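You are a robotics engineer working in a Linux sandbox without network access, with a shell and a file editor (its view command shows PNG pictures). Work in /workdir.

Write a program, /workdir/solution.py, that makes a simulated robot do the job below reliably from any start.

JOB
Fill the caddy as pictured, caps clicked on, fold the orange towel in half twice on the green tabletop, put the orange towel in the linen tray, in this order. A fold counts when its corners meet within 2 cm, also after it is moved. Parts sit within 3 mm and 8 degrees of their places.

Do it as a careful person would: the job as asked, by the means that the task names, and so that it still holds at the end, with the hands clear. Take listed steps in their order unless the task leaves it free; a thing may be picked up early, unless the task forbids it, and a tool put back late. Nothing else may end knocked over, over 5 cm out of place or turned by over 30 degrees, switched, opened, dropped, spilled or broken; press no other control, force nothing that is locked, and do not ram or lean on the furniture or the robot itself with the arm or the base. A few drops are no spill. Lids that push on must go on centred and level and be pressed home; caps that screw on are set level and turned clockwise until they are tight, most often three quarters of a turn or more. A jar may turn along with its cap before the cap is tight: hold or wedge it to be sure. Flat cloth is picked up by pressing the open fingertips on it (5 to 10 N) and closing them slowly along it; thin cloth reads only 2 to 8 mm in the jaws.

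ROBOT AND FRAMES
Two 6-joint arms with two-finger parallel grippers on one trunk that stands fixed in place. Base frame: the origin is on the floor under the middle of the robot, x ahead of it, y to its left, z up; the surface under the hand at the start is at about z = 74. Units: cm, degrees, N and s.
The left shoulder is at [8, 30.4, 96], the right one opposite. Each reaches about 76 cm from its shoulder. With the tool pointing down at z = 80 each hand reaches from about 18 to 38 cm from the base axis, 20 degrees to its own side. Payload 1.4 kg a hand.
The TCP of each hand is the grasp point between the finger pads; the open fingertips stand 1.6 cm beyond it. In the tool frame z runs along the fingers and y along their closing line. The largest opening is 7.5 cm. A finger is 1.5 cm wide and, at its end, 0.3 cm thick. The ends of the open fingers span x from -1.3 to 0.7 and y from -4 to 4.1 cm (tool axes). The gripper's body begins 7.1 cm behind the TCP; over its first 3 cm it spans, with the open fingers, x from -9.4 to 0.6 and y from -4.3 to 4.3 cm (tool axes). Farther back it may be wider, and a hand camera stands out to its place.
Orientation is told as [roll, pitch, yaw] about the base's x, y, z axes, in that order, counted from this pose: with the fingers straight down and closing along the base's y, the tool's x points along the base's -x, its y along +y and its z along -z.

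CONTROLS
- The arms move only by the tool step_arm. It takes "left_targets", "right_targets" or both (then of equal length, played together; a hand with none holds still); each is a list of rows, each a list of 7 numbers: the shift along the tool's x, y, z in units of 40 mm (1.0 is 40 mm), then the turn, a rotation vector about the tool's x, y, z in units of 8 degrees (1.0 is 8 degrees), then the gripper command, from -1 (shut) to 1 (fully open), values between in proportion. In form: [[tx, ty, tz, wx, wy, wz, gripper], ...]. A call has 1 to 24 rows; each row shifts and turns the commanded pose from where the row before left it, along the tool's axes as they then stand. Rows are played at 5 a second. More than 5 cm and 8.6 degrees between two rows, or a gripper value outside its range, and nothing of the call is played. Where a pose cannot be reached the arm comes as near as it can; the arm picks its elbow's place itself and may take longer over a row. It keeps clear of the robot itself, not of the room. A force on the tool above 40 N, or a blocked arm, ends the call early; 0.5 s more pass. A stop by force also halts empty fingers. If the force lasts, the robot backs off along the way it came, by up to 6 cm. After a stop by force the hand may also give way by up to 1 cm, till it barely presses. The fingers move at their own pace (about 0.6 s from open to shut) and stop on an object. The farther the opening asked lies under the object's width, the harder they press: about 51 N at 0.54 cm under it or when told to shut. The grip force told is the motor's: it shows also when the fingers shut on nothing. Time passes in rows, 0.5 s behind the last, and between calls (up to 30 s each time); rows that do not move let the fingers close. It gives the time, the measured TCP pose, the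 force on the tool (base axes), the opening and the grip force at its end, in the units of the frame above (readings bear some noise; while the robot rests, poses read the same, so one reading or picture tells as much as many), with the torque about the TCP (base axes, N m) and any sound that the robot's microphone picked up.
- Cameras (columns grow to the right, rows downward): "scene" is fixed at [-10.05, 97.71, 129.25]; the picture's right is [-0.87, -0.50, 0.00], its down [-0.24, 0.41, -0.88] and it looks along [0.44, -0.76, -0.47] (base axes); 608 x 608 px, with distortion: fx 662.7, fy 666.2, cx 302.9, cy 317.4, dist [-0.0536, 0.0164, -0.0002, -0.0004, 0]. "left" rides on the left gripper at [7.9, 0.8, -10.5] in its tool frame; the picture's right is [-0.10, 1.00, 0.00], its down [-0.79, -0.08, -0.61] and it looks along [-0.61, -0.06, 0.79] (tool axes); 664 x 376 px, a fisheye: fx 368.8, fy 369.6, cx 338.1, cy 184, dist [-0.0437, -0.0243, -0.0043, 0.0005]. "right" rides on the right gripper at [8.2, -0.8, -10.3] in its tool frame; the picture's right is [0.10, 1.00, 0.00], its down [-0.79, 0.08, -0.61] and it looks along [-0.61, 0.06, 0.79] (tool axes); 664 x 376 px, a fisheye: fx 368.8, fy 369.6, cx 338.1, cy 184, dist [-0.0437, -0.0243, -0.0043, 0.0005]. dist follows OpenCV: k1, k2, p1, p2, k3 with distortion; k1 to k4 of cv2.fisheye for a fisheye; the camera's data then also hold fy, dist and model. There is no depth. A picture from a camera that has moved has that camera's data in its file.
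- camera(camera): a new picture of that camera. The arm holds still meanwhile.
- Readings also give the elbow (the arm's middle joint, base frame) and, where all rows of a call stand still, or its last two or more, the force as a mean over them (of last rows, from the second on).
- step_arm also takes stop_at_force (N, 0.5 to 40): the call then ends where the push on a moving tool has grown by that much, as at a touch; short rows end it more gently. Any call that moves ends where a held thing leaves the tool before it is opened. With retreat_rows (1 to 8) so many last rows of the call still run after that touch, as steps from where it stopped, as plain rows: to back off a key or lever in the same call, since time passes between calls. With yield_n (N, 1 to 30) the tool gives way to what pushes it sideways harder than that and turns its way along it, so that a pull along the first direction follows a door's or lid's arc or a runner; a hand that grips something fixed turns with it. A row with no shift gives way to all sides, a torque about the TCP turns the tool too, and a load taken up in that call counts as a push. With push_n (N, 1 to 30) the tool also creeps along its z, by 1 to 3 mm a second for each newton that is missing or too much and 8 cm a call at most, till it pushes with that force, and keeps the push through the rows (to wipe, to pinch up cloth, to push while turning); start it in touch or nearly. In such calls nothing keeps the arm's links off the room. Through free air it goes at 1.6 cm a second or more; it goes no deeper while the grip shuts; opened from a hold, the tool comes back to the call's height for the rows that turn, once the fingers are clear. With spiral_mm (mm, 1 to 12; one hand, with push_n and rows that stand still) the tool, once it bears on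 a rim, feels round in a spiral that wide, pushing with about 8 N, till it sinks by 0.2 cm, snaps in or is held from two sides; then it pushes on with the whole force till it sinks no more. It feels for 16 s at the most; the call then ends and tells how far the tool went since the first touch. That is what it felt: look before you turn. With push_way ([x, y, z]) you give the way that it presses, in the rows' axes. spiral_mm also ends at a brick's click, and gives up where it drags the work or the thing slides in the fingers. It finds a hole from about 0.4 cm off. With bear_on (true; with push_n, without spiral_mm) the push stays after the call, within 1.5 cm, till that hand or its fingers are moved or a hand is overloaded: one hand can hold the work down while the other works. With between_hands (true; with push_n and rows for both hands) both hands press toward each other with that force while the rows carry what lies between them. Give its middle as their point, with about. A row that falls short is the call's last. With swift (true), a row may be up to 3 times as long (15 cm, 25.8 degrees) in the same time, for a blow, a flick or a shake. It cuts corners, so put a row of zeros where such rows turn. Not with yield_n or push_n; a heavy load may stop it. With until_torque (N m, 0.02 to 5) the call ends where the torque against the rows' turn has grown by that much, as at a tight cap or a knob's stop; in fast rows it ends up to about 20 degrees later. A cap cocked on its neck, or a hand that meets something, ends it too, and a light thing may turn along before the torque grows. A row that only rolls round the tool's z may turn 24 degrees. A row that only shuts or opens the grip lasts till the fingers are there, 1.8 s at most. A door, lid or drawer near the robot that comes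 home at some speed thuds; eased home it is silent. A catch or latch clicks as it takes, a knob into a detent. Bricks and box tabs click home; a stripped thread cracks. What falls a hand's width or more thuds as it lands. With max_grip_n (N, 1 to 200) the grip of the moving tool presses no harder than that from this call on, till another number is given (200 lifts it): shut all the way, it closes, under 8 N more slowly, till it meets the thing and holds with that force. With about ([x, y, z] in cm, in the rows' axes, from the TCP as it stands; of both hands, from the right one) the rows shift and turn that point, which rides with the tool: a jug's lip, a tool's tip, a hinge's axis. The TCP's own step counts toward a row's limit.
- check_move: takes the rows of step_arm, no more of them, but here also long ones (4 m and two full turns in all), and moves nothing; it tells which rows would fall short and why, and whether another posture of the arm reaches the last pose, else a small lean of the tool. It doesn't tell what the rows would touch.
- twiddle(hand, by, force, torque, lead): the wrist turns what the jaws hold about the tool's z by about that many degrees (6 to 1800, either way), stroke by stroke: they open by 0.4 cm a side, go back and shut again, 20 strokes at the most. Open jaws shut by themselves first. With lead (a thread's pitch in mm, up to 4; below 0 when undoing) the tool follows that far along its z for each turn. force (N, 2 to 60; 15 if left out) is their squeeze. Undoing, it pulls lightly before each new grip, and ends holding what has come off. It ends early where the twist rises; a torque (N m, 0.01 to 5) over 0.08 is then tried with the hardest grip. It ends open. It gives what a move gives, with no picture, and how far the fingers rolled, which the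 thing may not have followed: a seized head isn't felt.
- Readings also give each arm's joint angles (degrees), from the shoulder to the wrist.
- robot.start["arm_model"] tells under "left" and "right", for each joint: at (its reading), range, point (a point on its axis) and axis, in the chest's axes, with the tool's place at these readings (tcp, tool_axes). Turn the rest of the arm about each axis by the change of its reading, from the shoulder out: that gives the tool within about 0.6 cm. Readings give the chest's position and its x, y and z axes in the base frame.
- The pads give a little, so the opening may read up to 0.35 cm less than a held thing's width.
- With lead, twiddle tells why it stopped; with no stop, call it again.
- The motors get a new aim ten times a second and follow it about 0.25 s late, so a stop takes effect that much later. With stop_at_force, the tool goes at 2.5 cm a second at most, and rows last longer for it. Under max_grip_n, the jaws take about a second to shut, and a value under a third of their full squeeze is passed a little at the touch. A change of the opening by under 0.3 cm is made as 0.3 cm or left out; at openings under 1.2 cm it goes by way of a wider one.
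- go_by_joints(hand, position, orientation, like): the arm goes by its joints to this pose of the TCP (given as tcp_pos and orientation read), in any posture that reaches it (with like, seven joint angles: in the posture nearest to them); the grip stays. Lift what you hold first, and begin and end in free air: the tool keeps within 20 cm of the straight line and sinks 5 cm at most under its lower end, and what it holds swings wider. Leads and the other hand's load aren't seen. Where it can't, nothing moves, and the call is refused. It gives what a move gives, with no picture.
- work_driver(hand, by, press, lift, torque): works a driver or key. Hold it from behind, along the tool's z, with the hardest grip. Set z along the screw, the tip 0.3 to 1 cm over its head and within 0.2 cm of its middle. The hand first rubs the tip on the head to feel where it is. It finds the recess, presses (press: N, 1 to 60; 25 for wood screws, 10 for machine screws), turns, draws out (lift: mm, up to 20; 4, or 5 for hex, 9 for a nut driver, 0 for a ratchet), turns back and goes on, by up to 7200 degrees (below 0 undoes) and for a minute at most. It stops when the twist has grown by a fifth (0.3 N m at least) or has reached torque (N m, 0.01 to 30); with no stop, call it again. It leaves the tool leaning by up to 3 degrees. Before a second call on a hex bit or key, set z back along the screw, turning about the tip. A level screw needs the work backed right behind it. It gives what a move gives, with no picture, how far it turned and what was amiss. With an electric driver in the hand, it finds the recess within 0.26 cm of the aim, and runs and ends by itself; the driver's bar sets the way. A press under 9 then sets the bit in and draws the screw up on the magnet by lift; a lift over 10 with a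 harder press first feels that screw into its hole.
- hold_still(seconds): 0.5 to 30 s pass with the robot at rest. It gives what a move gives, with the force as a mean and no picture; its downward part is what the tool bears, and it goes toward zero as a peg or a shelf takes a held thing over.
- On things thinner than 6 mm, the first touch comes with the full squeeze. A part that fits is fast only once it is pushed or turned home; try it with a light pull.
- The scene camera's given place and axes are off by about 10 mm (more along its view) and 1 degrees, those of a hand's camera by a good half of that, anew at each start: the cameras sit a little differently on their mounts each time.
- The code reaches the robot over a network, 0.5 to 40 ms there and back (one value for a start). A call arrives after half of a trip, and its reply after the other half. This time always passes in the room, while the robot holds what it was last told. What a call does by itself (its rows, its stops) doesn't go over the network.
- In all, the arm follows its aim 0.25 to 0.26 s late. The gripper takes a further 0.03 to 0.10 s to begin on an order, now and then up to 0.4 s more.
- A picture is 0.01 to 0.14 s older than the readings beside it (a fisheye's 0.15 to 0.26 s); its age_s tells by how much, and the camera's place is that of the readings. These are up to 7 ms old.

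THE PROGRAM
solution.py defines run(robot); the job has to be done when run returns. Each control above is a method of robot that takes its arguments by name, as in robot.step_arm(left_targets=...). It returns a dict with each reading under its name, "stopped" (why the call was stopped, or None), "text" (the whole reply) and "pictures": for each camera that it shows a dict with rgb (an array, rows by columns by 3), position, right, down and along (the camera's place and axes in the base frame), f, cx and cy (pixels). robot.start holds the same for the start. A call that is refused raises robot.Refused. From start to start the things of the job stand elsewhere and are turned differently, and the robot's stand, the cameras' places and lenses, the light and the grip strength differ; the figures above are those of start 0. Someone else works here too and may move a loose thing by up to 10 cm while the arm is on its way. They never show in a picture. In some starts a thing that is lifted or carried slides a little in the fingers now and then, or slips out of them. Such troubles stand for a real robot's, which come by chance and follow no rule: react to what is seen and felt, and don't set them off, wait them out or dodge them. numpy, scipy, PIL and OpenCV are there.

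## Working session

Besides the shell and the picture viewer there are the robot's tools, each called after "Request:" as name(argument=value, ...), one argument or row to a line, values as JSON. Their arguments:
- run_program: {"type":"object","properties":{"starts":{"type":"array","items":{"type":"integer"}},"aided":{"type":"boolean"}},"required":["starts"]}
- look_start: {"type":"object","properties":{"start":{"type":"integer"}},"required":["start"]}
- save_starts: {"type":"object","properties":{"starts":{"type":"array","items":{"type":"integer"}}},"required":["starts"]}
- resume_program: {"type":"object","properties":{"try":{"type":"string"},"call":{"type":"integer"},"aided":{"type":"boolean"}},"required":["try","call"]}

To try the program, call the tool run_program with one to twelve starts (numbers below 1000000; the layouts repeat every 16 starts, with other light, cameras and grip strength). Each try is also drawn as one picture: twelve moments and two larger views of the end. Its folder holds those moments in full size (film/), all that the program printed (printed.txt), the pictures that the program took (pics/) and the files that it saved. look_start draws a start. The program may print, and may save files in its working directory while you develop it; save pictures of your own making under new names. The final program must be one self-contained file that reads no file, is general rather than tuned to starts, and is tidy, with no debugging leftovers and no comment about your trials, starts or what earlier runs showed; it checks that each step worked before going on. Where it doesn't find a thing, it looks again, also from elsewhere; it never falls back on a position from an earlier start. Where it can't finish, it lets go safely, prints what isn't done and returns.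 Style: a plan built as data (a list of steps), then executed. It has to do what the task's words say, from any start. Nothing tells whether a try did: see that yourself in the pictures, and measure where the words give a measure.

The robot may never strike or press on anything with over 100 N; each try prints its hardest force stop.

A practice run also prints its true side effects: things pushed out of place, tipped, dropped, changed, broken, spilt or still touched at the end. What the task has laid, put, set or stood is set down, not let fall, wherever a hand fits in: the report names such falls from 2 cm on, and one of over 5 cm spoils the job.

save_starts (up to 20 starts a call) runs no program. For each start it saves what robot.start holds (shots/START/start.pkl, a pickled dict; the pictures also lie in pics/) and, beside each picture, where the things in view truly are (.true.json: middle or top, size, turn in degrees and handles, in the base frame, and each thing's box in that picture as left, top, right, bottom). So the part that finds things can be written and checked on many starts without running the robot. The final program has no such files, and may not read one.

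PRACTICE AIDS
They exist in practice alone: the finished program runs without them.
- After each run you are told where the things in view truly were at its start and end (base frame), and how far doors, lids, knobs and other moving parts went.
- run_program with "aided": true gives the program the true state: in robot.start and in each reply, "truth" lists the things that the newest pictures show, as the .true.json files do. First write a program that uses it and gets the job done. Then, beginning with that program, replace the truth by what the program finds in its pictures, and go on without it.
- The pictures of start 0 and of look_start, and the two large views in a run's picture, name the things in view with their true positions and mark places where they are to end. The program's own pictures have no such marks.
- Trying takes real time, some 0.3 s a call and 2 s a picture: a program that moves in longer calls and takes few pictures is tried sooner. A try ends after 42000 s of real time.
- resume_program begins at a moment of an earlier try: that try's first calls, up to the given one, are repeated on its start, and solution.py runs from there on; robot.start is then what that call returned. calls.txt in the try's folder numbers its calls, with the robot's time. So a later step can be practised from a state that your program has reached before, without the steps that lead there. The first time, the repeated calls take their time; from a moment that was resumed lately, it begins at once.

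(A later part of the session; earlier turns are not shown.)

```bash
cd /workdir && cat src/50_reach.py src/70_cloth.py src/75_hands.py src/78_bench.py
```

```text
# ---------------------------------------------------------------- room for the hand

CRUISE = 90.0


@functools.lru_cache(maxsize=32)
def finger_points(opening):
    points = []
    for z in np.arange(1.65, -6.5, -0.8):
        back = np.interp(-z, (-1.65, 0.62, 2.9, 4.9, 5.6), (-0.75, -2.55, -4.7, -7.7, -9.6))
        thickness = np.interp(-z, (-1.65, 0.62, 3.0, 6.0), (0.3, 0.7, 1.6, 2.4))
        for x in np.linspace(back, 0.55, 2 + int(0.55 - back)):
            outer = opening / 2 + np.interp(x, (back, 0.55), (0.3 + 0.25 * thickness, thickness))
            points += [(x, side * y, z) for side in (1, -1) for y in (opening / 2, outer)]
    return np.array(points)


def clearance(scene, T, opening, between=()):
    """How near the hand at T comes to anything but the table. The fingers may touch what is between them."""
    body = apply(T, HAND_BODY)
    points = np.vstack([body, apply(T, finger_points(round(opening, 1)))])
    gaps = [from_trunk(points) - 0.5, body[:, 2].min() - TABLE_Z - 0.8]
    if scene.caddy.found:
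        local = apply(inverse(scene.caddy.pose()), points)
        gaps.append(np.maximum(0.8 * (7.5 + 0.73 * local[:, 2] - local[:, 0]), -34 - local[:, 1]).min())
    for thing in scene.things.values():
        if thing.found and not isinstance(thing.holder, Arm):
            local = apply(inverse(thing.pose()), body if thing in between else points)
            local = local[np.linalg.norm(local, axis=1) < 18]
            low = 2.1 if thing is scene.caddy else 0.0
            gaps += [piece.gap(local).min() for piece in thing.shape if len(local) and piece.high[2] > low]
    return min(gaps)


def bulk(arm, q):
    """Balls that make up an arm at these joint angles: their middles and radii."""
    T, joints, _ = arm.kin.chain(q)
    hand = apply(T, np.vstack([HAND_BODY, finger_points(5.0)[::4]]))
    links = np.vstack([np.linspace(joints[i], joints[i + 1], count) for i, count in ((2, 9), (3, 3), (4, 3))])
    return np.vstack([hand, links]), np.r_[np.zeros(len(hand)), np.full(len(links), 4.5)]


def apart(arm, T, other, q=None):
    """How far an arm with its hand at T keeps from the other arm."""
    joints = arm.joints_for(T)
    if joints is None:
        return -math.inf
    (mine, sizes), (theirs, their_sizes) = bulk(arm, joints), bulk(other, other.here if q is None else q)
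    return (cdist(mine, theirs) - sizes[:, None] - their_sizes).min()


def facing(arm, point):
    """The hand's most natural yaw at a point."""
    return float(np.clip(0.6 * bearing(point - arm.kin.points[0]), -45, 45))


def in_line_of_sight(scene, eye, point):
    """Whether neither the robot nor a tall thing stands between an eye and a point."""
    rays = unit(point + np.array([(0, 0, 0), (0, 0, TABLE_Z - point[2])]) - eye)
    solids = [(piece, np.eye(4)) for piece in FURNITURE]
    solids += [(piece, thing.pose()) for thing in scene.things.values() if thing.found and thing.height > 5
               and not isinstance(thing.holder, Arm) and norm((thing.pose()[:3, 3] - point)[:2]) > 2 for piece in thing.shape[:3]]
    return all(piece.entry(apply(inverse(T), eye), rays @ T[:3, :3]).min() > norm(point - eye) for piece, T in solids)


def vantage(scene, arm, point, height, pitch=-5.0, yaw=None):
    """A free pose, with the TCP at a height, from which the hand's camera has a point well in view."""
    yaw = facing(arm, point) if yaw is None else yaw
    choices = itertools.product((0, 15, -15, 30, -30, 50, -50, 75, -75, 100, -100), (0, 10, -10, -20, 20), (25, 18, 32), (0, 4))
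    hidden = []
    for turn, lean, angle, rise in sorted(choices, key=lambda c: abs(c[0]) + 1.5 * abs(c[1]) + 2 * abs(c[2] - 25) + 6 * c[3]):
        R = tool_axes(0, pitch + lean, yaw + turn)
        eye, ray = R @ arm.mount[:3, 3], R @ vec(-math.sin(math.radians(angle)), 0, math.cos(math.radians(angle)))
        if ray[2] < -0.3:
            T = pose(point - eye - ray * (point[2] - eye[2] - height - rise) / ray[2], R)
            clear = in_line_of_sight(scene, T[:3, 3] + eye, point)
            if (clear or not hidden) and clearance(scene, T, WIDEST) > 1.5 and arm.reaches(T):
                if clear:
                    return T
                hidden.append(T)
    if not hidden:
        raise Trouble(f"the {arm.name} hand finds no place to look at {point.round()} from")
    return hidden[0]


# A grip: the height of the point taken on the thing, that point in the tool's frame, the jaws' width for each
# turn of the hand against the thing (None: any turn), the squeeze, the room beside the fingers, the best pitch.
Grip = namedtuple("Grip", "height point widths force room pitch")

# A hold: the hand's poses in the frames of the thing and of its seat, and the jaws' width on it and before.
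Hold = namedtuple("Hold", "pick place width opening gaps cost")


def comfort(gap):
    return float(np.interp(gap, (-1, 0, 0.5, 1.5), (-6, -2, -0.4, 0)))


def choose_hold(scene, arm, thing, grip, base, seat, ways_in, shunned=()):
    """How to take a thing and seat it upright, with the most room for the hand at both ends.

    ways_in are the poses, in the seat's frame, that the thing passes on its way there.
    """
    thin, lying = thing.name == "coin", thing.pose()
    between = (thing, thing.holder, None if base is scene.caddy else base)

    def best(at, turn, roll, pitch, opening, tried=()):
        ranked, upright = [], bearing(at[:3, 0])
        for yaw in range(-120, 121, 10) if turn is None else [wrap(upright + turn)]:
            R = tool_axes(roll, pitch, yaw)
            T = pose(apply(at, (0, 0, grip.height)) - R @ grip.point, R)
            gap = clearance(scene, T, opening, between)
            repeats = sum(math.degrees(norm(rotvec(R @ other.T))) < 14 for other in tried)
            hidden = at is lying and not in_line_of_sight(scene, apply(T, arm.mount[:3, 3]) + 3 * UP, at[:3, 3] + UP)
            cost = abs(wrap(yaw - facing(arm, at[:3, 3]))) / 150 + 0.8 * repeats + 0.5 * hidden - comfort(gap)
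            ranked.append((cost, gap, T))
        for cost, gap, T in sorted(ranked, key=lambda entry: entry[0]):
            passed = [shifted(T, 5 * UP)] if at is lying else [at @ way @ inverse(at) @ T for way in ways_in]
            if gap > -0.6 and arm.reaches(T, *passed, margin=3.0):
                least = min(gap, clearance(scene, passed[-1], opening, between))
                return cost + comfort(gap) - comfort(least), least, inverse(at) @ T
        return math.inf, None, None

    def cheapest(entries):
        return min(entries, key=lambda entry: entry[0])

    def taken(turns, width, roll, pitches):
        entries = []
        for room, turn, pitch in itertools.product((grip.room, 0.55 * grip.room), turns, pitches):
            opening = min(WIDEST, width + 2 * room)
            cost, gap, T = best(lying, turn, roll, pitch, opening, shunned)
            entries.append((cost + 0.6 * (grip.room - room) + abs(pitch - grip.pitch) / 120, gap, T, opening))
        return cheapest(entries)

    options, pitches = [], range(30, -51, -5)
    any_way = taken((0, 180), grip.widths[0], 0, pitches) if thin else None
    for (turn, width), pitch in itertools.product(grip.widths.items(), pitches):
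        turns = [None] if turn is None else [turn, turn + 180]
        for roll in range(-12, 13, 3) if thin else (0, 8, -8) if turn else (0,):
            cost, gap, place = cheapest(best(seat, way, roll, pitch, width + 0.5) for way in turns)
            if place is not None:
                pick = any_way or taken(turns, width, roll, [pitch])
                cost += pick[0] + abs(pitch - grip.pitch) / 120 + abs(roll) / 30 + 0.3 * bool(turn)
                options.append((cost, Hold(pick[2], place, width, pick[3], (pick[1], gap), cost)))
    cost, hold = min(options, key=lambda entry: entry[0], default=(math.inf, None))
    return hold if cost < math.inf else None


def free_spots(scene, thing):
    """Places on the table that are easy to reach, the clearest first."""
    others = np.array([other.pose()[:3, 3] for other in scene.things.values() if other.found and other is not thing])
    others = np.vstack([others, apply(scene.caddy.pose(), lattice((-6, 6), (-11, 11), (0, 0), 4))])
    spots = lattice((30, 42), (10, 50), (TABLE_Z, TABLE_Z), 2.0)
    room = np.linalg.norm((spots[:, None] - others)[..., :2], axis=2).min(axis=1)
    worth = np.minimum(room, 11) - 0.1 * np.linalg.norm(spots - thing.pose()[:3, 3], axis=1)
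    return [spots[i] for i in np.argsort(-worth) if scene.may_lie_at(spots[i] + (-3, 3, 0))]
# ---------------------------------------------------------------- the towel in pictures

CLOTH = 0.5
PACE = 0.15

# A corner of the towel's outline: its point, the ways of its two edges (the cloth lies anticlockwise from
# the first), its angle, and how far it is from being a sharp meeting of straight edges.
Corner = namedtuple("Corner", "point edges angle flaw")


def inward(corner):
    return unit(corner.edges[0] + corner.edges[1])


def line_through(points):
    """The middle, direction and scatter of points that lie along a line."""
    middle = points.mean(axis=0)
    _, spread, axes = np.linalg.svd(points - middle, full_matrices=False)
    return middle, axes[0] * np.sign(axes[0] @ (points[-1] - points[0])), spread[1] / math.sqrt(len(points))


def meeting(a, along_a, b, along_b):
    return a + along_a * cross(b - a, along_b)[2] / (cross(along_a, along_b)[2] or 1e-9)


class Silhouette:
    """The towel's outline in a picture, laid on the table: evenly spaced points, anticlockwise from above."""

    def __init__(self, view, thick=CLOTH):
        self.view = view
        core = cv2.morphologyEx((view.labels == ORANGE).astype(np.uint8), cv2.MORPH_OPEN, np.ones((5, 5), np.uint8))
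        rim = (cv2.dilate(core, np.ones((11, 11), np.uint8)) > 0) & (view.ruddy > 0.27) & (view.labels != UNSEEN)
        self.mask, self.loops = np.zeros(core.shape, np.uint8), []
        for contour in cv2.findContours(rim.astype(np.uint8), cv2.RETR_EXTERNAL, cv2.CHAIN_APPROX_NONE)[0]:
            if cv2.contourArea(contour) > 250:
                self.trace(contour, thick)

    def trace(self, contour, thick):
        view, pixels = self.view, contour[:, 0].astype(float)
        smooth = ndimage.gaussian_filter1d(pixels, 2.0, axis=0, mode="wrap")
        normals = unit(np.roll(smooth, -1, axis=0) - np.roll(smooth, 1, axis=0))[:, ::-1] * (-1, 1)
        pixels = ndimage.gaussian_filter1d(pixels, 0.8, axis=0, mode="wrap") + 0.3 * normals
        foot = view.on_level(pixels, TABLE_Z)
        if np.median(foot[:, 0]) > 85 or np.median(np.abs(foot[:, 1])) > 75:
            return
        cv2.fillPoly(self.mask, [contour], 1)
        beyond = np.array([view.labels_at(pixels + reach * normals) for reach in (3, 6, 9)])
        free = (beyond != UNSEEN).all(axis=0) & view.showing(1 << TABLE | 1 << DARK, beyond).any(axis=0)
        ground = view.on_level(smooth, TABLE_Z)
        out = cross(np.roll(ground, -1, axis=0) - np.roll(ground, 1, axis=0), UP[None])
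        turned_away = np.einsum("ij,ij->i", out, foot - view.eye) > 0
        points = view.on_level(pixels, TABLE_Z + thick * ndimage.uniform_filter1d(turned_away * 1.0, 3, mode="wrap"))
        points[:, 2] = TABLE_Z
        run = np.r_[0, np.cumsum(np.minimum(np.linalg.norm(np.diff(points, axis=0), axis=1), 3.0))]
        even = np.arange(0, run[-1], PACE)
        self.loops.append((np.column_stack([np.interp(even, run, axis) for axis in points.T]), np.interp(even, run, free) > 0.99))

    def border(self):
        """The points at which the towel meets the bare table."""
        return np.vstack([np.zeros((0, 3))] + [points[free] for points, free in self.loops])

    def covers(self, points):
        """For points on the table: 1 where the towel shows, 0 where something else does, nan where nothing does."""
        pixels = self.view.project(points)
        shown = self.view.sample(self.mask, pixels.reshape(1, -1, 2)).reshape(pixels.shape[:-1])
        return np.where(self.view.labels_at(pixels) == UNSEEN, np.nan, shown)

    def straights(self, least=4.0, bent=0.45):
        """The straight stretches of the border, each as its two ends in anticlockwise order."""
        found = []
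        for points, free in self.loops:
            bends = cv2.approxPolyDP(points[:, None, :2].astype(np.float32), bent, True)[:, 0]
            cuts = np.union1d(cdist(bends, points[:, :2]).argmin(axis=1), np.flatnonzero(free != np.roll(free, 1)))
            for first, last in zip(cuts, np.r_[cuts[1:], cuts[0] + len(points)]):
                stretch = np.arange(first, last + 1) % len(points)
                if len(stretch) * PACE >= least and free[stretch[1:-1]].all():
                    middle, along, _ = line_through(points[stretch[2:-2]])
                    found.append(middle + np.outer((points[stretch[[0, -1]]] - middle) @ along, along))
        return found

    def corners(self, reach=3.0):
        """Where two straight edges meet at about a right angle, the plainest first."""
        found, far = [], round(reach / PACE)
        for points, free in self.loops:
            if len(points) < 4 * far:
                continue
            ahead, behind = (unit(np.roll(points, -k, axis=0) - points) for k in (far // 2, -far // 2))
            bend = np.degrees(np.arctan2(cross(ahead, behind)[:, 2], np.einsum("ij,ij->i", ahead, behind))) % 360
            for i in np.flatnonzero((bend == ndimage.minimum_filter1d(bend, far, mode="wrap")) & (bend < 135)):
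                sides = [np.arange(i + 3 * way, i + far * way, way) % len(points) for way in (1, -1)]
                sides = [side[:np.argmin(np.r_[free[side], False])] for side in sides]
                if min(map(len, sides)) > 0.45 * far and free[i]:
                    (a, first, rough_a), (b, second, rough_b) = (line_through(points[side]) for side in sides)
                    point, angle = meeting(a, first, b, second), (bearing(second) - bearing(first)) % 360
                    blunt = np.linalg.norm(points[np.arange(i - 4, i + 5) % len(points)] - point, axis=1).min()
                    flaw = blunt + 4 * (rough_a + rough_b) + abs(angle - 90) / 60
                    found.append(Corner(point, np.array([first, second]), angle, flaw))
        return sorted(found, key=lambda corner: corner.flaw)


class Footprint:
    """The part of the table that the towel covers, as far as several pictures agree on it."""

    GRID = lattice((10, 85), (-70, 35), (TABLE_Z + 0.3,) * 2, 0.5).reshape(211, 151, 3)

    def __init__(self, silhouettes):
        votes = np.array([silhouette.covers(self.GRID) for silhouette in silhouettes])
        parts, count = ndimage.label(ndimage.binary_opening((votes == 1).any(axis=0) & ~(votes == 0).any(axis=0)))
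        self.mask = parts == 1 + np.argmax(np.bincount(parts.ravel(), minlength=2)[1:])
        self.points = self.GRID[self.mask] * (1, 1, 0) + TABLE_Z * UP
        self.area = 0.25 * len(self.points)
        if self.area < 60:
            raise Trouble("the towel does not show")
        self.middle = self.points.mean(axis=0)

    def ends(self):
        """The two points that lie farthest apart."""
        hull = self.points[ConvexHull(self.points[:, :2]).vertices]
        return hull[list(np.unravel_index(cdist(hull, hull).argmax(), (len(hull),) * 2))]

    def rectangle(self):
        """The smallest rectangle around it: its middle, the way and the lengths of its sides, and how well it is filled."""
        corners = np.pad(cv2.boxPoints(cv2.minAreaRect(self.points[:, :2].astype(np.float32))), ((0, 0), (0, 1))).astype(float)
        long, short = sorted((corners[1] - corners[0], corners[2] - corners[1]), key=norm, reverse=True)
        size = norm(long) + 0.3, norm(short) + 0.3
        return level(corners.mean(axis=0)), unit(long), size, self.area / (size[0] * size[1])

    def ends_towards(self, way):
        """Points of the outline, a few centimetres apart, from the one that lies farthest some way."""
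        rim, ends = self.GRID[self.mask & ~ndimage.binary_erosion(self.mask)], []
        for point in rim[np.argsort(-rim @ way)]:
            if (point - self.middle) @ way > 0 and all(norm(point - end) > 2.5 for end in ends):
                ends.append(level(point))
        return ends

    def outward(self, point):
        """The way out of the towel at a point of its outline."""
        return unit(level(point) - self.points[np.linalg.norm(self.points - level(point), axis=1) < 7].mean(axis=0))
# ---------------------------------------------------------------- hands on cloth

TIP = vec(-0.12, 0.0, 1.65)
PRESS = 6.0

# A pinch: where the finger on the cloth stands, the way to the other finger, how far off that one starts,
# the hand's yaw and pitch, and the number of layers to take.
Pinch = namedtuple("Pinch", "point out opening yaw pitch layers")


def level(point, z=TABLE_Z):
    return vec(point[0], point[1], z)


def hand_at(tip, yaw, roll=0.0, pitch=0.0):
    """The hand with its fingertips at a point, rolled about a level line along its yaw."""
    R = tool_axes(roll, 0, yaw) @ TOOL_DOWN @ tool_axes(0, pitch, 0)
    return pose(vec(*tip) - R @ TIP, R)


def within_twist(arm, point, yaw):
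    """The nearest yaw that the wrist can turn to at a point."""
    straight = bearing(point - arm.kin.points[0])
    return straight + float(np.clip(wrap(yaw - straight), -110, 110))


def tip_of(arm):
    return apply(arm.pose(), TIP)


def leant_out(arm, T, margin=3.0, hinged=False):
    """A pose leant about the fingertips, away from the shoulder, as far as the arm needs to reach it.

    A hinged hand only rolls, so that cloth still hangs straight from it.
    """
    tip = T @ pose(TIP)
    axis = cross(unit((tip[:3, 3] - arm.kin.points[0]) * (1, 1, 0)), UP)
    if hinged:
        axis = unit(T[:3, 0] * (1, 1, 0) * (T[:3, 0] @ axis))
    for lean in (*range(0, 80, 2), *range(-2, -30, -2)):
        leant = nudged(tip, np.r_[0, 0, 0, math.radians(lean) * axis]) @ pose(-TIP)
        if arm.reaches(leant, margin=margin):
            return leant
    raise Trouble(f"the {arm.name} hand cannot reach {tip[:3, 3].round(1)}")


class Hands:
    """Moves the two hands past each other, and pinches up cloth."""

    def __init__(self, rig, scene):
        self.rig, self.scene = rig, scene

    def other(self, arm):
        return self.rig.left if arm is self.rig.right else self.rig.right

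    def steer(self, goals, step=2.5, hinged=False, **options):
        """Take the fingertips on straight lines through lists of poses."""
        poses = {arm: [arm.pose()] for arm in goals}
        for ends in zip(*goals.values()):
            ends = {arm: leant_out(arm, T, 2.0, hinged) for arm, T in zip(goals, ends)}
            count = max(steps_between(poses[arm][-1], T, step) for arm, T in ends.items())
            for arm, T in ends.items():
                A, B = poses[arm][-1] @ pose(TIP), T @ pose(TIP)
                poses[arm] += [leant_out(arm, blend(A, B, (i + 1) / count) @ pose(-TIP), 0.5, hinged) for i in range(count)]
        paths = {arm: arm.along(poses[arm][1:]) for arm in goals}
        arm = next(iter(goals))
        theirs = paths.get(self.other(arm), itertools.repeat(None))
        gap = min(apart(arm, T, self.other(arm), q) for T, q in zip(poses[arm][1:], theirs))
        if gap < 2:
            note("APART", gap)
        if gap < 0:
            raise Trouble("the hands would meet")
        for arm in goals:
            gaps = [clearance(self.scene, T, arm.opening, (self.scene.tray,)) for T in poses[arm]]
            if min(gaps) < 1:
                note("NEAR", arm.name, min(gaps), poses[arm][np.argmin(gaps)][:3, 3])
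            if min(gaps) < min(gaps[0], 0) - 0.5:
                raise Trouble(f"something is in the {arm.name} hand's way")
        self.rig.play(paths, **options)

    def stand_by(self, arm):
        park(self.rig, arm)

    @staticmethod
    def pinching(pinch, width):
        """The hand in a pinch, at a width of its jaws. It is rolled so that the outer finger is on the table."""
        side = np.sign(heading(pinch.yaw + 90) @ pinch.out)
        slope = 0.44 * pinch.layers / max(width, 4.4)
        middle = pinch.point + (pinch.out * math.sqrt(1 - slope ** 2) + UP * slope) * width / 2
        return hand_at(middle, pinch.yaw, -side * math.degrees(math.asin(slope)), pinch.pitch)

    def plan(self, arm, point, out, opening, yaws=None, pitch=-15, layers=1):
        """The most comfortable pinch that the hand has room for, or None."""
        yaws = sorted((wrap(bearing(out) + turn) for turn in (90, -90)), key=lambda yaw: abs(yaw - facing(arm, point))) if yaws is None else yaws
        for yaw, lean in itertools.product(yaws, (0, -5, -10, 5, -15, 10, -20, 15, -25, 20, -30, 25, 30, 35, 40)):
            pinch = Pinch(level(point), out, opening, yaw, pitch + lean, layers)
            wide, shut = self.pinching(pinch, opening), self.pinching(pinch, 0.0)
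            poses = wide, shut, self.pinching(pinch, 4.4), shifted(wide, 4 * UP)
            if (arm.reaches(*poses) and clearance(self.scene, wide, opening) > 0.7
                    and min(apart(arm, T, self.other(arm)) for T in poses) > 1.0):
                return pinch
        return None

    def hover(self, arm, pinch, height):
        """Come in from the hand's own side, to a height above a pinch."""
        T = shifted(self.pinching(pinch, pinch.opening), height * UP)
        aside = unit((tip_of(arm) - T[:3, 3]) * (1, 1, 0)) * min(5.0, norm((tip_of(arm) - T[:3, 3])[:2]))
        self.steer({arm: [shifted(T, aside + 3 * UP), T]}, 3.0, opening=pinch.opening, rest=2)

    def pinch(self, arm, pinch):
        """Pin the cloth with one finger and sweep its edge up with the other. Returns whether the hand holds it."""
        rig = self.rig
        rig.move(arm, self.pinching(pinch, pinch.opening), 0.7)
        rig.play({arm: [arm.goal] * 2}, push=-PRESS * UP, rest=1, max_grip_n=200)
        for _ in range(4):
            widths = np.linspace(arm.opening, 0, 2 + int(arm.opening / 0.45))[1:]
            try:
                rig.play({arm: arm.along([self.pinching(pinch, width) for width in widths])}, 0.0, -PRESS * UP, rest=2)
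                break
            except Stopped:
                note("STOP", arm.name, arm.force, arm.width, tip_of(arm))
                arm.adrift, arm.opening = False, arm.width
        rig.play({arm: [arm.goal] + arm.line(shifted(self.pinching(pinch, 0.0), 2 * UP), 0.7, arm.goal)}, rest=1)
        note("pinched", arm.name, pinch.point[:2], round(pinch.yaw), pinch.pitch, arm.width)
        return self.holds(arm)

    def let_go(self, pinches):
        """Open as the pinches were shut, so that the inner fingers stay put and the edges fall flat. Then rise."""
        opening = min(pinch.opening for pinch in pinches.values())
        widths = np.linspace(0, opening, 11)[1:]
        self.rig.play({arm: arm.along([leant_out(arm, self.pinching(pinch, width), 0.5) for width in widths])
                       for arm, pinch in pinches.items()}, opening, rest=4)
        self.steer({arm: [shifted(arm.pose(), 3 * UP)] for arm in pinches}, 1.0, rest=2)

    @staticmethod
    def holds(arm):
        return arm.opening < 0.1 and 0.12 < arm.width < 3.5
# ---------------------------------------------------------------- room for the towel

# A patch: the corners of what the cloth covers, and the places that the left hand and the right hand come to.
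Patch = namedtuple("Patch", "corners left right")
SPREADING = Patch([(-4, 16), (-4, -16), (17, -22), (17, 22)], [(-11, 24), (15, 22)], [(-11, -24), (15, -22)])
FOLDING = Patch([(0, 25), (0, -25), (17, -25), (17, 25)], [(-3, 23), (17, 23)], [(-3, -23), (17, -23), (8, 3)])


def covered(patch):
    """Points all over a patch."""
    a, b, c, d = np.pad(patch.corners, ((0, 0), (0, 1)))
    return np.linspace(np.linspace(a, b, 17), np.linspace(d, c, 17), 7).reshape(-1, 3)


def find_bench(rig, room, patch):
    """The place on the table at which a patch has most room, within easy reach of the hands."""
    places, found = lattice((20, 58), (-32, 16), (TABLE_Z, TABLE_Z), 1.0)[:, None], []
    for yaw in range(-30, 41, 5):
        R = turn_z(yaw)
        gaps = room(places + covered(patch) @ R.T)
        cost = np.exp(-gaps / 2).max(axis=1) + np.exp(-gaps / 2).mean(axis=1) + abs(yaw) / 150
        for arm, stances in zip(rig.arms, (patch.left, patch.right)):
            points = places + np.pad(stances, ((0, 0), (0, 1))) @ R.T
            x, y, _ = np.moveaxis(points - arm.kin.points[0], -1, 0)
            out, twist = np.hypot(x, y), arm.side * (np.degrees(np.arctan2(y, x)) - yaw)
            cost += (np.maximum(out - 44, 0) ** 2 / 400 + np.maximum(19 - out, 0) ** 2 / 30
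                     + np.maximum(23 - points[..., 0], 0) ** 2 / 20 + np.maximum(twist - 18, 0) ** 2 / 500).sum(axis=1)
        found.append((cost.min(), on_table(*places[cost.argmin(), 0, :2], yaw)))
    return min(found, key=lambda entry: entry[0])[1]


def out_of_the_way(scene, thing, needed):
    """Places for a small thing that keep clear of some points, the nearest first."""
    spots = lattice((29, 48), (14, 54), (TABLE_Z, TABLE_Z), 3.0)
    spots = spots[(cdist(spots, needed).min(axis=1) > 10) & (scene.room(thing)(spots) > 6)]
    spots = spots[np.argsort(np.linalg.norm(spots - thing.pose()[:3, 3], axis=1))]
    return [on_table(*spot[:2], thing.spot[2]) for spot in spots[:8]]
```

```bash
cd /workdir && cat src/60_parts.py; cat dev/lg.sh
```

```text
# ---------------------------------------------------------------- filling the caddy

SURVEY = [(36, 28, 96, 0, 0), (22, 46, 98, 0, 0), (23, 14, 98, 0, 0), (30, 40, 98, 0, 80), (30, 22, 98, 0, -70),
          (40, 50, 96, -10, 0), (42, 8, 96, -10, 0), (28, 22, 98, 0, 95), (24, 54, 98, 5, 35), (26, 4, 96, 0, -30)]
PARK = {"left": (30, 44, 99, -10, 0), "right": (28, -42, 99, -10, 0)}
PECKS = [0, -0.1, 0.1, 0, -0.22, 0.22, 0]

# The toe's way in: how far it is drawn past its place, how far it dips under the rim, and the share of the lean.
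TOE_FIRST = [(-0.38, 0.1, 1), (-0.33, 0.4, 1), (-0.1, 0.45, 1), (0.13, 0.48, 1), (0.33, 0.5, 1),
             (0.33, 0.55, 0.75), (0.28, 0.62, 0.5), (0.22, 0.7, 0.25), (0.15, 0.82, 0)]

# A seat: what goes in, onto what and where, how it is taken, how far below the rim it ends, the point of its
# bottom that goes in first, the lean (degrees about x and y) that makes that point the lowest, the way it is
# then drawn against the wall, and whether it clicks.
Seat = namedtuple("Seat", "thing base at grip depth toe lean draw clicks", defaults=((0, 0, 0),) * 3 + (False,))


def station(x, y, z, pitch, yaw):
    return pose((x, y, z), tool_axes(0, pitch, yaw))


def park(rig, arm):
    place = station(*PARK[arm.name])
    if arm.adrift or arm.opening < WIDEST or norm(difference(arm.pose(), place)[:3]) > 2:
        rig.travel(arm, place, 93.0, WIDEST)


def clicked(sounds):
    return "snap" in sounds or "click" in sounds


class Filler:
    """Takes the loose parts with the left hand and seats them."""

    def __init__(self, rig, scene):
        self.rig, self.scene, self.arm = rig, scene, rig.left
        self.seat = self.thing = self.base = self.hold = self.home = self.holder_was = None

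    def begin(self):
        park(self.rig, self.rig.right)
        self.survey()

    def finish(self):
        for arm in self.rig.arms:
            park(self.rig, arm)

    def look(self, wanted=None):
        view = self.scene.look(self.arm)
        for thing in self.scene.held_by(self.arm):
            if not self.is_holding():
                raise Trouble(f"the {thing.name} has left the fingers")
            self.scene.measure_held(view, thing)
        return self.scene.update(view, wanted)

    def is_holding(self):
        return self.arm.width > max(0.07, self.hold.width - 0.6) and self.arm.width < self.hold.width + 0.35

    def survey(self, wanted=None, least=3):
        """Look over the table from one place after another, and closely at each hint, until the things are found."""
        scene, arm = self.scene, self.arm
        places = [station(*place) for place in SURVEY if arm.reaches(station(*place))]
        for count in range(24):
            missing = [thing for thing in wanted or scene.things.values() if not thing.found and thing is not scene.tray]
            if count >= least and not missing:
                return
            if count == max(least, 1):
                scene.glance()
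            hinted = [thing.holder or thing for thing in missing if (thing.holder or thing).hints]
            if count >= least and hinted and count % 3 < 2:
                spot = hinted[0].hints.pop(0)
                hinted[0].hints = [other for other in hinted[0].hints if norm((other - spot)[:2]) > 3]
                try:
                    place = vantage(scene, arm, vec(*spot[:2], TABLE_Z + hinted[0].height / 2), CRUISE + 2, -15)
                except Trouble:
                    continue
            elif places:
                place = places.pop(0)
            else:
                continue
            self.rig.travel(arm, place, 93.0, WIDEST)
            self.look()

    def fill(self, seat):
        """Seat a part, starting over when it was moved, has slipped or does not go in."""
        self.seat, self.thing, self.base = seat, self.scene.things[seat.thing], self.scene.things[seat.base]
        if self.base is not self.scene.caddy and not self.base.seated:
            raise Trouble(f"the {self.base.name} is not in its place")
        tried, staged = [], False
        for _ in range(8):
            self.survey([self.thing, self.base], 0)
            if not (self.thing.found and self.base.found):
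                raise Trouble(f"the {self.thing.name} is not to be found")
            try:
                rim = seat.depth * UP
                ways_in = [pose(rim + 3 * UP), self.leant(rim + UP, 1), self.leant(rim - 0.5 * UP, 1)]
                hold = choose_hold(self.scene, self.arm, self.thing, seat.grip, self.base,
                                   self.base.pose() @ pose(seat.at), ways_in, tried)
                if hold is None or (hold.cost > 3.0 and not staged):
                    staged = True
                    self.stage(tried)
                    continue
                self.take(hold, tried)
                self.bring()
                self.insert()
                fast = seat.clicks and self.press()
                self.release(self.base, pose(seat.at))
                self.check(fast)
                return
            except Trouble as trouble:
                print(f"{self.thing.name}: {trouble}")
                self.recover()
        raise Trouble(f"the {self.thing.name} would not go into its place")

    def stage(self, tried):
        """Move a thing that no one grip can take to its seat to where it is easier to get at."""
        spots = free_spots(self.scene, self.thing)[::3]
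        self.carry([on_table(*spot[:2], yaw) for spot, yaw in zip(spots, (0, 30, -30, 60, -60, 0))], tried)

    def carry(self, places, tried):
        """Set the thing down at the first of some places that the hand can take it to, and return that place."""
        for place in places:
            hold = choose_hold(self.scene, self.arm, self.thing, self.seat.grip, self.scene.caddy, place, [pose(4 * UP)], tried)
            if hold is not None:
                self.take(hold, tried)
                self.home = None, None, place @ pose(R=self.upright())
                self.set_down()
                tried.clear()
                return place
        raise Trouble("the hand has no room to take it")

    def shift_holder(self, places):
        """Stand the coin's holder at one of some places, and see that it is there."""
        self.seat, self.thing, self.base = ASIDE, self.scene.things[ASIDE.thing], self.scene.caddy
        tried = []
        for _ in range(6):
            self.survey([self.thing], 0)
            if not self.thing.found:
                break
            try:
                goal = self.carry(places, tried)[:3, 3]
                self.rig.travel(self.arm, vantage(self.scene, self.arm, goal, CRUISE - 2), CRUISE - 2, WIDEST)
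                if self.spots(self.thing) and norm(self.thing.pose()[:3, 3] - goal) < 2:
                    return
            except Trouble as trouble:
                print(f"{self.thing.name}: {trouble}")
                self.recover()
        raise Trouble(f"the {self.thing.name} could not be moved")

    def make_room(self, needed):
        """Stand the coin's holder aside if it is near some points of the table."""
        holder = self.scene.things[ASIDE.thing]
        self.survey([holder], 0)
        if holder.found and np.linalg.norm(needed - holder.pose()[:3, 3], axis=1).min() < 7:
            self.holder_was = holder.pose() if self.holder_was is None else self.holder_was
            self.shift_holder(out_of_the_way(self.scene, holder, needed))

    def put_back(self):
        if self.holder_was is not None:
            park(self.rig, self.rig.right)
            self.shift_holder([self.holder_was])

    def take(self, hold, tried):
        """Close in on the thing, looking at each stage, grip it and lift it."""
        rig, scene, arm, thing, grip = self.rig, self.scene, self.arm, self.thing, self.seat.grip
        self.hold = hold
        planned = thing.pose()
        tried.append((planned @ hold.pick)[:3, :3])
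        _, pitch, yaw = tool_angles(tried[-1])
        rig.travel(arm, vantage(scene, arm, apply(planned, (0, 0, thing.height / 2)), CRUISE, pitch, yaw), CRUISE, WIDEST)
        for stage, rise in enumerate((thing.height - grip.height + 2.2, 0.0, 0.0)):
            if not self.spots(thing) and (stage == 0 or not thing.found):
                raise Trouble("it does not show where it was")
            drift = difference(thing.pose(), planned)
            if norm(drift[:3]) > 1.2 or norm(drift[3:]) > 0.2:
                tried.clear()
                raise Trouble("it has been moved")
            target = shifted(thing.pose() @ hold.pick, rise * UP)
            if stage == 0:
                rig.travel(arm, target, CRUISE, hold.opening)
            elif stage == 1:
                rig.move(arm, target, 1.0, rest=2)
            else:
                rig.trim(arm, target, within=0.12)
                rig.trim(arm, target, within=0.3)
        rig.set_jaws([arm], 0.0, rest=5, max_grip_n=grip.force)
        note("took", arm.width, vec(*hold.gaps, hold.cost), tool_angles(arm.pose()[:3, :3]), tool_angles((self.base.pose() @ hold.place)[:3, :3]), apply(inverse(arm.pose()), thing.pose()[:3, 3]) - inverse(hold.pick)[:3, 3])
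        if not self.is_holding():
            raise Trouble("the fingers missed it")
        self.home = thing.holder, thing.offset, thing.pose()
        offset = inverse(arm.pose()) @ thing.pose()
        if thing.period:
            across = max((sign * axis for axis in offset[:3, :2].T for sign in (1, -1)), key=lambda axis: axis[1])
            offset = nudged(offset, np.r_[0, 0, 0, cross(across, vec(0, 1, 0))])
        offset[1, 3] -= apply(offset, (0, 0, grip.height))[1]
        thing.put_on(arm, offset)
        rig.move(arm, shifted(arm.pose(), 3 * UP), 1.0, rest=2)
        self.look()

    def spots(self, thing):
        """Look, and tell whether the thing showed."""
        if thing.holder is None or thing.holder.name == "coin holder":
            return (thing.holder or thing) in self.look(thing.holder or thing)
        view = self.scene.look(self.arm)
        unmasked = view.copy()
        self.scene.update(view)
        unmasked.pose = view.pose
        return self.scene.measure_seated(unmasked, thing)

    def carrying_level(self):
        return max(CRUISE, CRUISE - 2.5 + self.arm.pose()[2, 3] - self.thing.pose()[2, 3])

    def leant(self, shift, leaning):
        """The thing's pose in its seat's frame, for a shift of its toe and a share of its lean."""
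        return pose(vec(*self.seat.toe) + shift, rot(np.radians(self.seat.lean) * leaning)) @ pose(-vec(*self.seat.toe))

    def upright(self):
        """How the thing will be turned in its seat."""
        R = (self.hold.place @ inverse(self.hold.pick))[:3, :3]
        return R if self.thing.name == "coin" else turn_z(bearing(R[:, 0]))

    def hand_for(self, shift, leaning=0.0):
        seated = self.base.pose() @ pose(self.seat.at) @ self.leant(shift, leaning) @ pose(R=self.upright())
        return seated @ inverse(self.thing.offset)

    def foot(self):
        """Where the thing is, from its seat."""
        return apply(inverse(self.base.pose()), self.thing.pose()[:3, 3]) - self.seat.at

    def lower(self, shift, leaning=0.0, step=0.4, rest=0):
        self.rig.creep(self.arm, self.hand_for(shift, leaning), self.thing.offset[:3, 3], step, rest=rest)

    def bring(self):
        self.rig.travel(self.arm, self.hand_for((0, 0, self.seat.depth + 3.0)), self.carrying_level())
        note("bring", [t.name for t in self.look(self.scene.caddy) if t.seated or t is self.scene.caddy])

    def insert(self):
        """Lower the thing into its seat. It goes in toe first, is drawn against the wall and stood up.

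        Where it meets the rim, lift it, look again and try a little aside. A touch from below turns the wrist
        forward, so what is not drawn in is offered a little short.
        """
        arm, rim, way = self.arm, self.seat.depth * UP, vec(*self.seat.draw)
        probe, short = max(-0.1, self.seat.depth - 1.5) * UP, 0.0 if way.any() else -0.2
        for peck in PECKS:
            aside = vec(short, peck, 0)
            start = aside - 0.38 * way + rim
            self.lower(start + UP, 1, 0.7, rest=2)
            self.look()
            self.lower(start + 0.35 * UP, 1)
            if way.any():
                poses = [self.hand_for(aside + slide * way + rim - dip * UP, lean) for slide, dip, lean in TOE_FIRST]
                self.rig.play({arm: arm.along(poses + [self.hand_for(aside + 0.08 * way + probe)])}, rest=2)
            else:
                self.rig.trim(arm, self.hand_for(start + 0.15 * UP), self.thing.offset[:3, 3], 0.16)
                self.lower(aside + probe, step=0.3, rest=2)
            self.look()
            x, y, z = self.foot()
            note("peck", aside, "seen", self.foot(), round(tilt_of(self.thing.pose()), 1), arm.force)
            sunk, tilt = self.seat.depth - z, tilt_of(self.thing.pose() @ pose(R=self.upright().T))
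            if sunk > 0.9 or (sunk > 0.45 and math.hypot(x, y) < 0.5 and tilt < 4):
                if probe[2] > 0:
                    self.lower(vec(x, y, -0.1))
                return
            short = float(np.clip(short - 0.15 * np.sign(x) * (abs(x) > 0.45), -0.5, 0.2))
            self.lower(aside + rim + 1.8 * UP, step=0.8)
        raise Trouble("it does not go in")

    def press(self):
        """Press straight down, harder and harder. Returns whether it clicked."""
        rig, arm = self.rig, self.arm
        rig.heard, rest = "", arm.here
        rig.set_jaws([arm], 0.0, max_grip_n=45)
        try:
            for push in (8, 14, 20, 25, 30, 34):
                rig.play({arm: [rest] * 2}, push=-push * UP, rest=2)
                note("press", push, self.foot(), arm.force, rig.heard)
                if clicked(rig.heard):
                    break
            rig.play({arm: [rest] * 3})
        except Stopped as stop:
            print(f"{self.thing.name}: {stop}")
        return clicked(rig.heard)

    def release(self, holder, offset):
        self.thing.put_on(holder, offset)
        self.rig.set_jaws([self.arm], min(WIDEST, self.arm.width + 0.7), rest=3)
        self.rig.rise(self.arm, max(CRUISE, self.arm.pose()[2, 3] + 5))

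    def check(self, fast):
        """See that the thing sits in its place. One that lies on the rim stays known as it lies there."""
        thing = self.thing
        middle = apply(thing.pose(), (0, 0, thing.height / 2))
        for pitch, yaw in ((-15, 0), (-10, -45), (-10, 45)):
            self.rig.travel(self.arm, vantage(self.scene, self.arm, middle, CRUISE, pitch, yaw), CRUISE, WIDEST)
            if self.spots(thing):
                x, y, z = self.foot()
                note("check", self.foot(), round(tilt_of(thing.pose()), 1), thing.offset[:3, 0], fast)
                astray = math.hypot(x, y) > 0.35 + 0.3 * self.seat.depth or z > 0.2 + 0.23 * self.seat.depth
                if not fast and (astray or tilt_of(thing.pose()) > 6):
                    raise Trouble("it sits askew")
                break
        else:
            note("check failed")
        if self.seat.clicks and not fast:
            raise Trouble("it has not clicked")
        thing.put_on(self.base, pose(self.seat.at), seated=True)

    def set_down(self):
        """Put what the hand holds where it is at home."""
        rig, arm, thing = self.rig, self.arm, self.thing
        holder, offset, place = self.home
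        try:
            rig.travel(arm, shifted(place @ inverse(thing.offset), 4 * UP), self.carrying_level())
            self.scene.measure_held(self.scene.look(arm), thing)
            rig.move(arm, shifted(place @ inverse(thing.offset), -0.15 * UP), 0.5, rest=1)
        except Trouble as trouble:
            print(f"{thing.name}: {trouble}")
        if holder is None:
            self.scene.forget(thing, (*thing.pose()[:2, 3], bearing(thing.pose()[:3, 0])), 0.4, 4.0)
        self.release(holder, offset)

    def recover(self):
        """Leave the hand empty and high. What it still holds is set down where it came from."""
        rig, arm, thing = self.rig, self.arm, self.thing
        if self.scene.held_by(arm) and self.is_holding():
            self.set_down()
            return
        if self.scene.held_by(arm):
            thing.hints = [vec(*thing.pose()[:2, 3], 0)]
            thing.lose()
        rig.set_jaws([arm], max(arm.width, self.hold.opening) if self.hold else WIDEST)
        rig.rise(arm, CRUISE)


BOTTLE_GRIP = Grip(6.6, PAD, {None: 3.8}, 20, 1.2, -10)
CAP_GRIP = Grip(1.3, PAD, {None: 2.7}, 25, 1.0, -10)
ASIDE = Seat("coin holder", None, None, Grip(1.0, PAD + (0, 0, 0.3), {0: 0.9}, 15, 1.2, -5), 0.0)
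SEATS = [*(Seat(f"{name} bottle", "caddy", (*at, FLOOR), BOTTLE_GRIP, 2.57, (-1.89, 0, 0), (0, -9, 0), (-1, 0, 0))
           for name, at in RINGS.items()),
         *(Seat(f"{name} cap", f"{name} bottle", (0, 0, COLLAR), CAP_GRIP, 1.16, (-0.95, 0, 0), (0, -9, 0), (1, 0, 0), True)
           for name in RINGS),
         Seat("soap", "caddy", (*SOAP_DISH, FLOOR), Grip(2.3, PAD, {0: 5.0, 90: 3.4}, 15, 1.0, -28), 0.87,
              (-1.7, 2.5, 0), (-8, -12.5, 0), (-1, 0.7, 0)),
         Seat("brush", "caddy", (*BRUSH_DISH, FLOOR), Grip(2.3, PAD, {0: 6.4, 90: 2.4}, 15, 1.0, -28), 0.87,
              (-1.2, 3.2, 0), (-6.3, -17, 0), (-1, 0.7, 0)),
         Seat("mug", "caddy", (*MUG_RING, FLOOR), Grip(5.6, PAD, {None: 4.85}, 12, 1.2, -20), 1.57,
              (-2.15, 0, 0), (0, -7, 0), (-1, 0, 0)),
         Seat("coin", "caddy", (*SLOT, FLOOR + 1.3), Grip(0.0, PAD + (0.4, 0, 1.05), {0: 0.2}, 15, 1.0, -15), 1.22)]
#!/bin/bash
# lg.sh RUNNO : the log of a run
for f in /workdir/runs/$1*/log.txt; do echo "== $f"; sed 's/array//g;s/np.float64//g;s/  */ /g' $f | cut -c1-${2:-230}; done
```

Request:
run_program(
  starts=[47,37],
  aided=true,
)

```text
start 47: the program crashed; ended at 1025 s after 639 calls; force stops 0; side effects: none; picture: runs/070_start47/film.png
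truly, at the start (base frame, cm): shampoo bottle middle [39.3, 37.6, 79.1], turned -32.0 degrees; shower gel bottle middle [27.0, 47.1, 79.1], turned 113.0 degrees; conditioner bottle middle [40.3, 49.6, 79.1], turned -78.0 degrees; tooth mug middle [30.5, 37.0, 77.5], turned -167.0 degrees; guest soap middle [26.8, 3.6, 75.1], turned -59.0 degrees; small nail brush middle [25.6, 23.9, 75.2], turned -86.0 degrees; shower coin middle [37.3, 20.4, 75.8], turned -89.0 degrees; blue bottle cap middle [28.8, 12.5, 75.0], turned 46.0 degrees; green bottle cap middle [51.6, 3.2, 75.0], turned 12.0 degrees; pink bottle cap middle [36.2, 13.8, 75.0], turned 152.0 degrees; orange towel middle [44.2, -14.5, 76.1], its own corners [[42.1, -9.2, 74.2], [54.1, -20.2, 74.3], [48.1, -26.5, 75.5], [35.1, -5.1, 74.3]], 25% lying open; green tabletop top [52.0, -6.0, 74.0], turned 90.0 degrees; kit basket top [50.1, -52.0, 74.4], turned -100.0 degrees; token holder middle [37.5, 20.4, 74.7], turned -89.0 degrees; shower caddy middle [50.0, 31.5, 75.7], turned -90.0 degrees; leaflet middle [69.1, 22.9, 87.3], turned -87.0 degrees
truly, at the end (base frame, cm): shampoo bottle middle [53.3, 38.7, 79.9], turned -35.0 degrees; shower gel bottle middle [53.3, 32.5, 79.9], turned 103.0 degrees; conditioner bottle middle [53.3, 26.3, 79.9], turned -100.0 degrees; tooth mug middle [46.9, 39.3, 78.3], turned -177.0 degrees; guest soap middle [46.8, 33.2, 75.9], turned 91.0 degrees; small nail brush middle [46.9, 26.4, 76.1], turned 90.0 degrees; shower coin middle [53.4, 21.9, 76.1], turned -91.0 degrees; blue bottle cap middle [53.3, 38.7, 84.9], turned 95.0 degrees; green bottle cap middle [53.3, 32.5, 84.9], turned 33.0 degrees; pink bottle cap middle [53.3, 26.3, 84.9], turned 170.0 degrees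; orange towel middle [50.3, -8.3, 75.3], its own corners [[59.0, 8.5, 74.3], [51.9, -29.7, 74.3], [52.5, -25.9, 74.3], [57.3, 11.4, 74.4]], 40% lying open; green tabletop top [52.0, -6.0, 74.0], turned 90.0 degrees; kit basket top [50.1, -52.0, 74.4], turned -100.0 degrees; shower caddy middle [50.0, 31.5, 75.7], turned -90.0 degrees; linen tray middle [50.1, -52.0, 76.2], turned -100.0 degrees; token holder middle [38.0, 20.5, 74.7], turned -90.0 degrees
coin holder: the fingers missed it
coin holder: it does not show where it was
coin holder: the fingers missed it
coin holder: the fingers missed it
coin holder: it does not show where it was
coin holder: it does not show where it was
make room for the towel: the coin holder could not be moved
coin holder: it does not show where it was
coin holder: it does not show where it was
coin holder: the fingers missed it
coin holder: the fingers missed it
coin holder: it does not show where it was
coin holder: it does not show where it was
make room for the towel: the coin holder could not be moved
spread the towel: the arm did not follow
spread the towel: the arm did not follow
coin holder: it does not show where it was
coin holder: it does not show where it was
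coin holder: it does not show where it was
coin holder: it does not show where it was
coin holder: it does not show where it was
coin holder: it does not show where it was
put the coin holder back: the coin holder could not be moved
coin holder: it does not show where it was
coin holder: it does not show where it was
coin holder: it does not show where it was
coin holder: it does not show where it was
coin holder: it does not show where it was
coin holder: it does not show where it was
put the coin holder back: the coin holder could not be moved
left: ['make room for the towel', 'spread the towel', 'fold the towel once', 'fold the towel again', 'put the towel in the tray', 'put the coin holder
Traceback (most recent call last):
  File "solution.py", line 2532, in run
    def run(robot): go_on(robot,tries=2)
                    ~~~~~^^^^^^^^^^^^^^^
  File "solution.py", line 2529, in go_on
    finally: dump()
             ~~~~^^
  File "solution.py", line 2451, in dump
    def dump(): pickle.dump(SNAPS,open('snaps.pkl','wb'))
                ~~~~~~~~~~~^^^^^^^^^^^^^^^^^^^^^^^^^^^^^^
_pickle.PicklingError: Can't pickle <class '<run_path>.Corner'>: import of module '<run_path>' failed

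start 37: the program crashed; ended at 1288 s after 730 calls; force stops 0; side effects: none; picture: runs/070_start37/film.png
truly, at the start (base frame, cm): shampoo bottle middle [40.8, 48.7, 79.1], turned -102.0 degrees; shower gel bottle middle [39.7, 38.7, 79.1], turned -61.0 degrees; conditioner bottle middle [42.7, 18.5, 79.1], turned 176.0 degrees; tooth mug middle [32.6, 51.9, 77.5], turned 15.0 degrees; guest soap middle [33.5, 62.7, 75.1], turned -150.0 degrees; small nail brush middle [26.9, 22.4, 75.2], turned -50.0 degrees; shower coin middle [42.4, 28.9, 75.8], turned -113.0 degrees; blue bottle cap middle [49.2, 56.6, 75.0], turned 50.0 degrees; green bottle cap middle [35.3, 31.1, 75.0], turned 165.0 degrees; pink bottle cap middle [29.6, 39.9, 75.0], turned 172.0 degrees; orange towel middle [50.1, -6.4, 76.1], its own corners [[49.3, -0.8, 74.2], [58.5, -14.2, 74.3], [51.1, -19.2, 75.3], [43.6, 4.9, 74.3]], 26% lying open; green tabletop top [57.0, 4.0, 74.0], turned 90.0 degrees; kit basket top [39.9, -37.8, 74.4], turned -92.0 degrees; token holder middle [42.6, 28.8, 74.7], turned -113.0 degrees; shower caddy middle [55.0, 41.5, 75.7], turned -90.0 degrees; linen tray middle [39.9, -37.8, 76.2], turned -92.0 degrees
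truly, at the end (base frame, cm): shampoo bottle middle [58.3, 48.8, 79.9], turned -99.0 degrees; shower gel bottle middle [58.2, 42.5, 79.9], turned -61.0 degrees; conditioner bottle middle [58.3, 36.4, 79.9], turned -165.0 degrees; tooth mug middle [51.9, 49.3, 78.3], turned 8.0 degrees; guest soap middle [51.8, 43.3, 75.9], turned -90.0 degrees; small nail brush middle [51.7, 36.4, 76.1], turned 89.0 degrees; shower coin middle [58.4, 31.9, 76.1], turned -91.0 degrees; blue bottle cap middle [58.3, 48.8, 84.9], turned 67.0 degrees; green bottle cap middle [58.2, 42.5, 84.9], turned 177.0 degrees; pink bottle cap middle [58.3, 36.4, 84.9], turned 135.0 degrees; orange towel middle [49.1, 5.6, 75.4], its own corners [[63.1, 21.6, 74.5], [42.2, -3.5, 74.3], [50.5, -21.7, 74.4], [54.0, 23.8, 74.6]], 31% lying open; green tabletop top [57.0, 4.0, 74.0], turned 90.0 degrees; kit basket top [39.9, -37.9, 74.4], turned -92.0 degrees; linen tray middle [39.9, -37.9, 76.2], turned -92.0 degrees; token holder middle [42.5, 29.2, 74.7], turned -113.0 degrees; shower caddy middle [55.0, 41.5, 75.7], turned -90.0 degrees
soap: stopped in row 5 (left hand): the held thing left the tool; the commanded pose is now the measured one
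spread the towel: the towel will not spread
spread the towel: the arm did not follow
coin holder: the fingers missed it
left: ['spread the towel', 'fold the towel once', 'fold the towel again', 'put the towel in the tray']
Traceback (most recent call last):
  File "solution.py", line 2532, in run
    def run(robot): go_on(robot,tries=2)
                    ~~~~~^^^^^^^^^^^^^^^
  File "solution.py", line 2529, in go_on
    finally: dump()
             ~~~~^^
  File "solution.py", line 2451, in dump
    def dump(): pickle.dump(SNAPS,open('snaps.pkl','wb'))
                ~~~~~~~~~~~^^^^^^^^^^^^^^^^^^^^^^^^^^^^^^
_pickle.PicklingError: Can't pickle <class '<run_path>.Corner'>: import of module '<run_path>' failed
```

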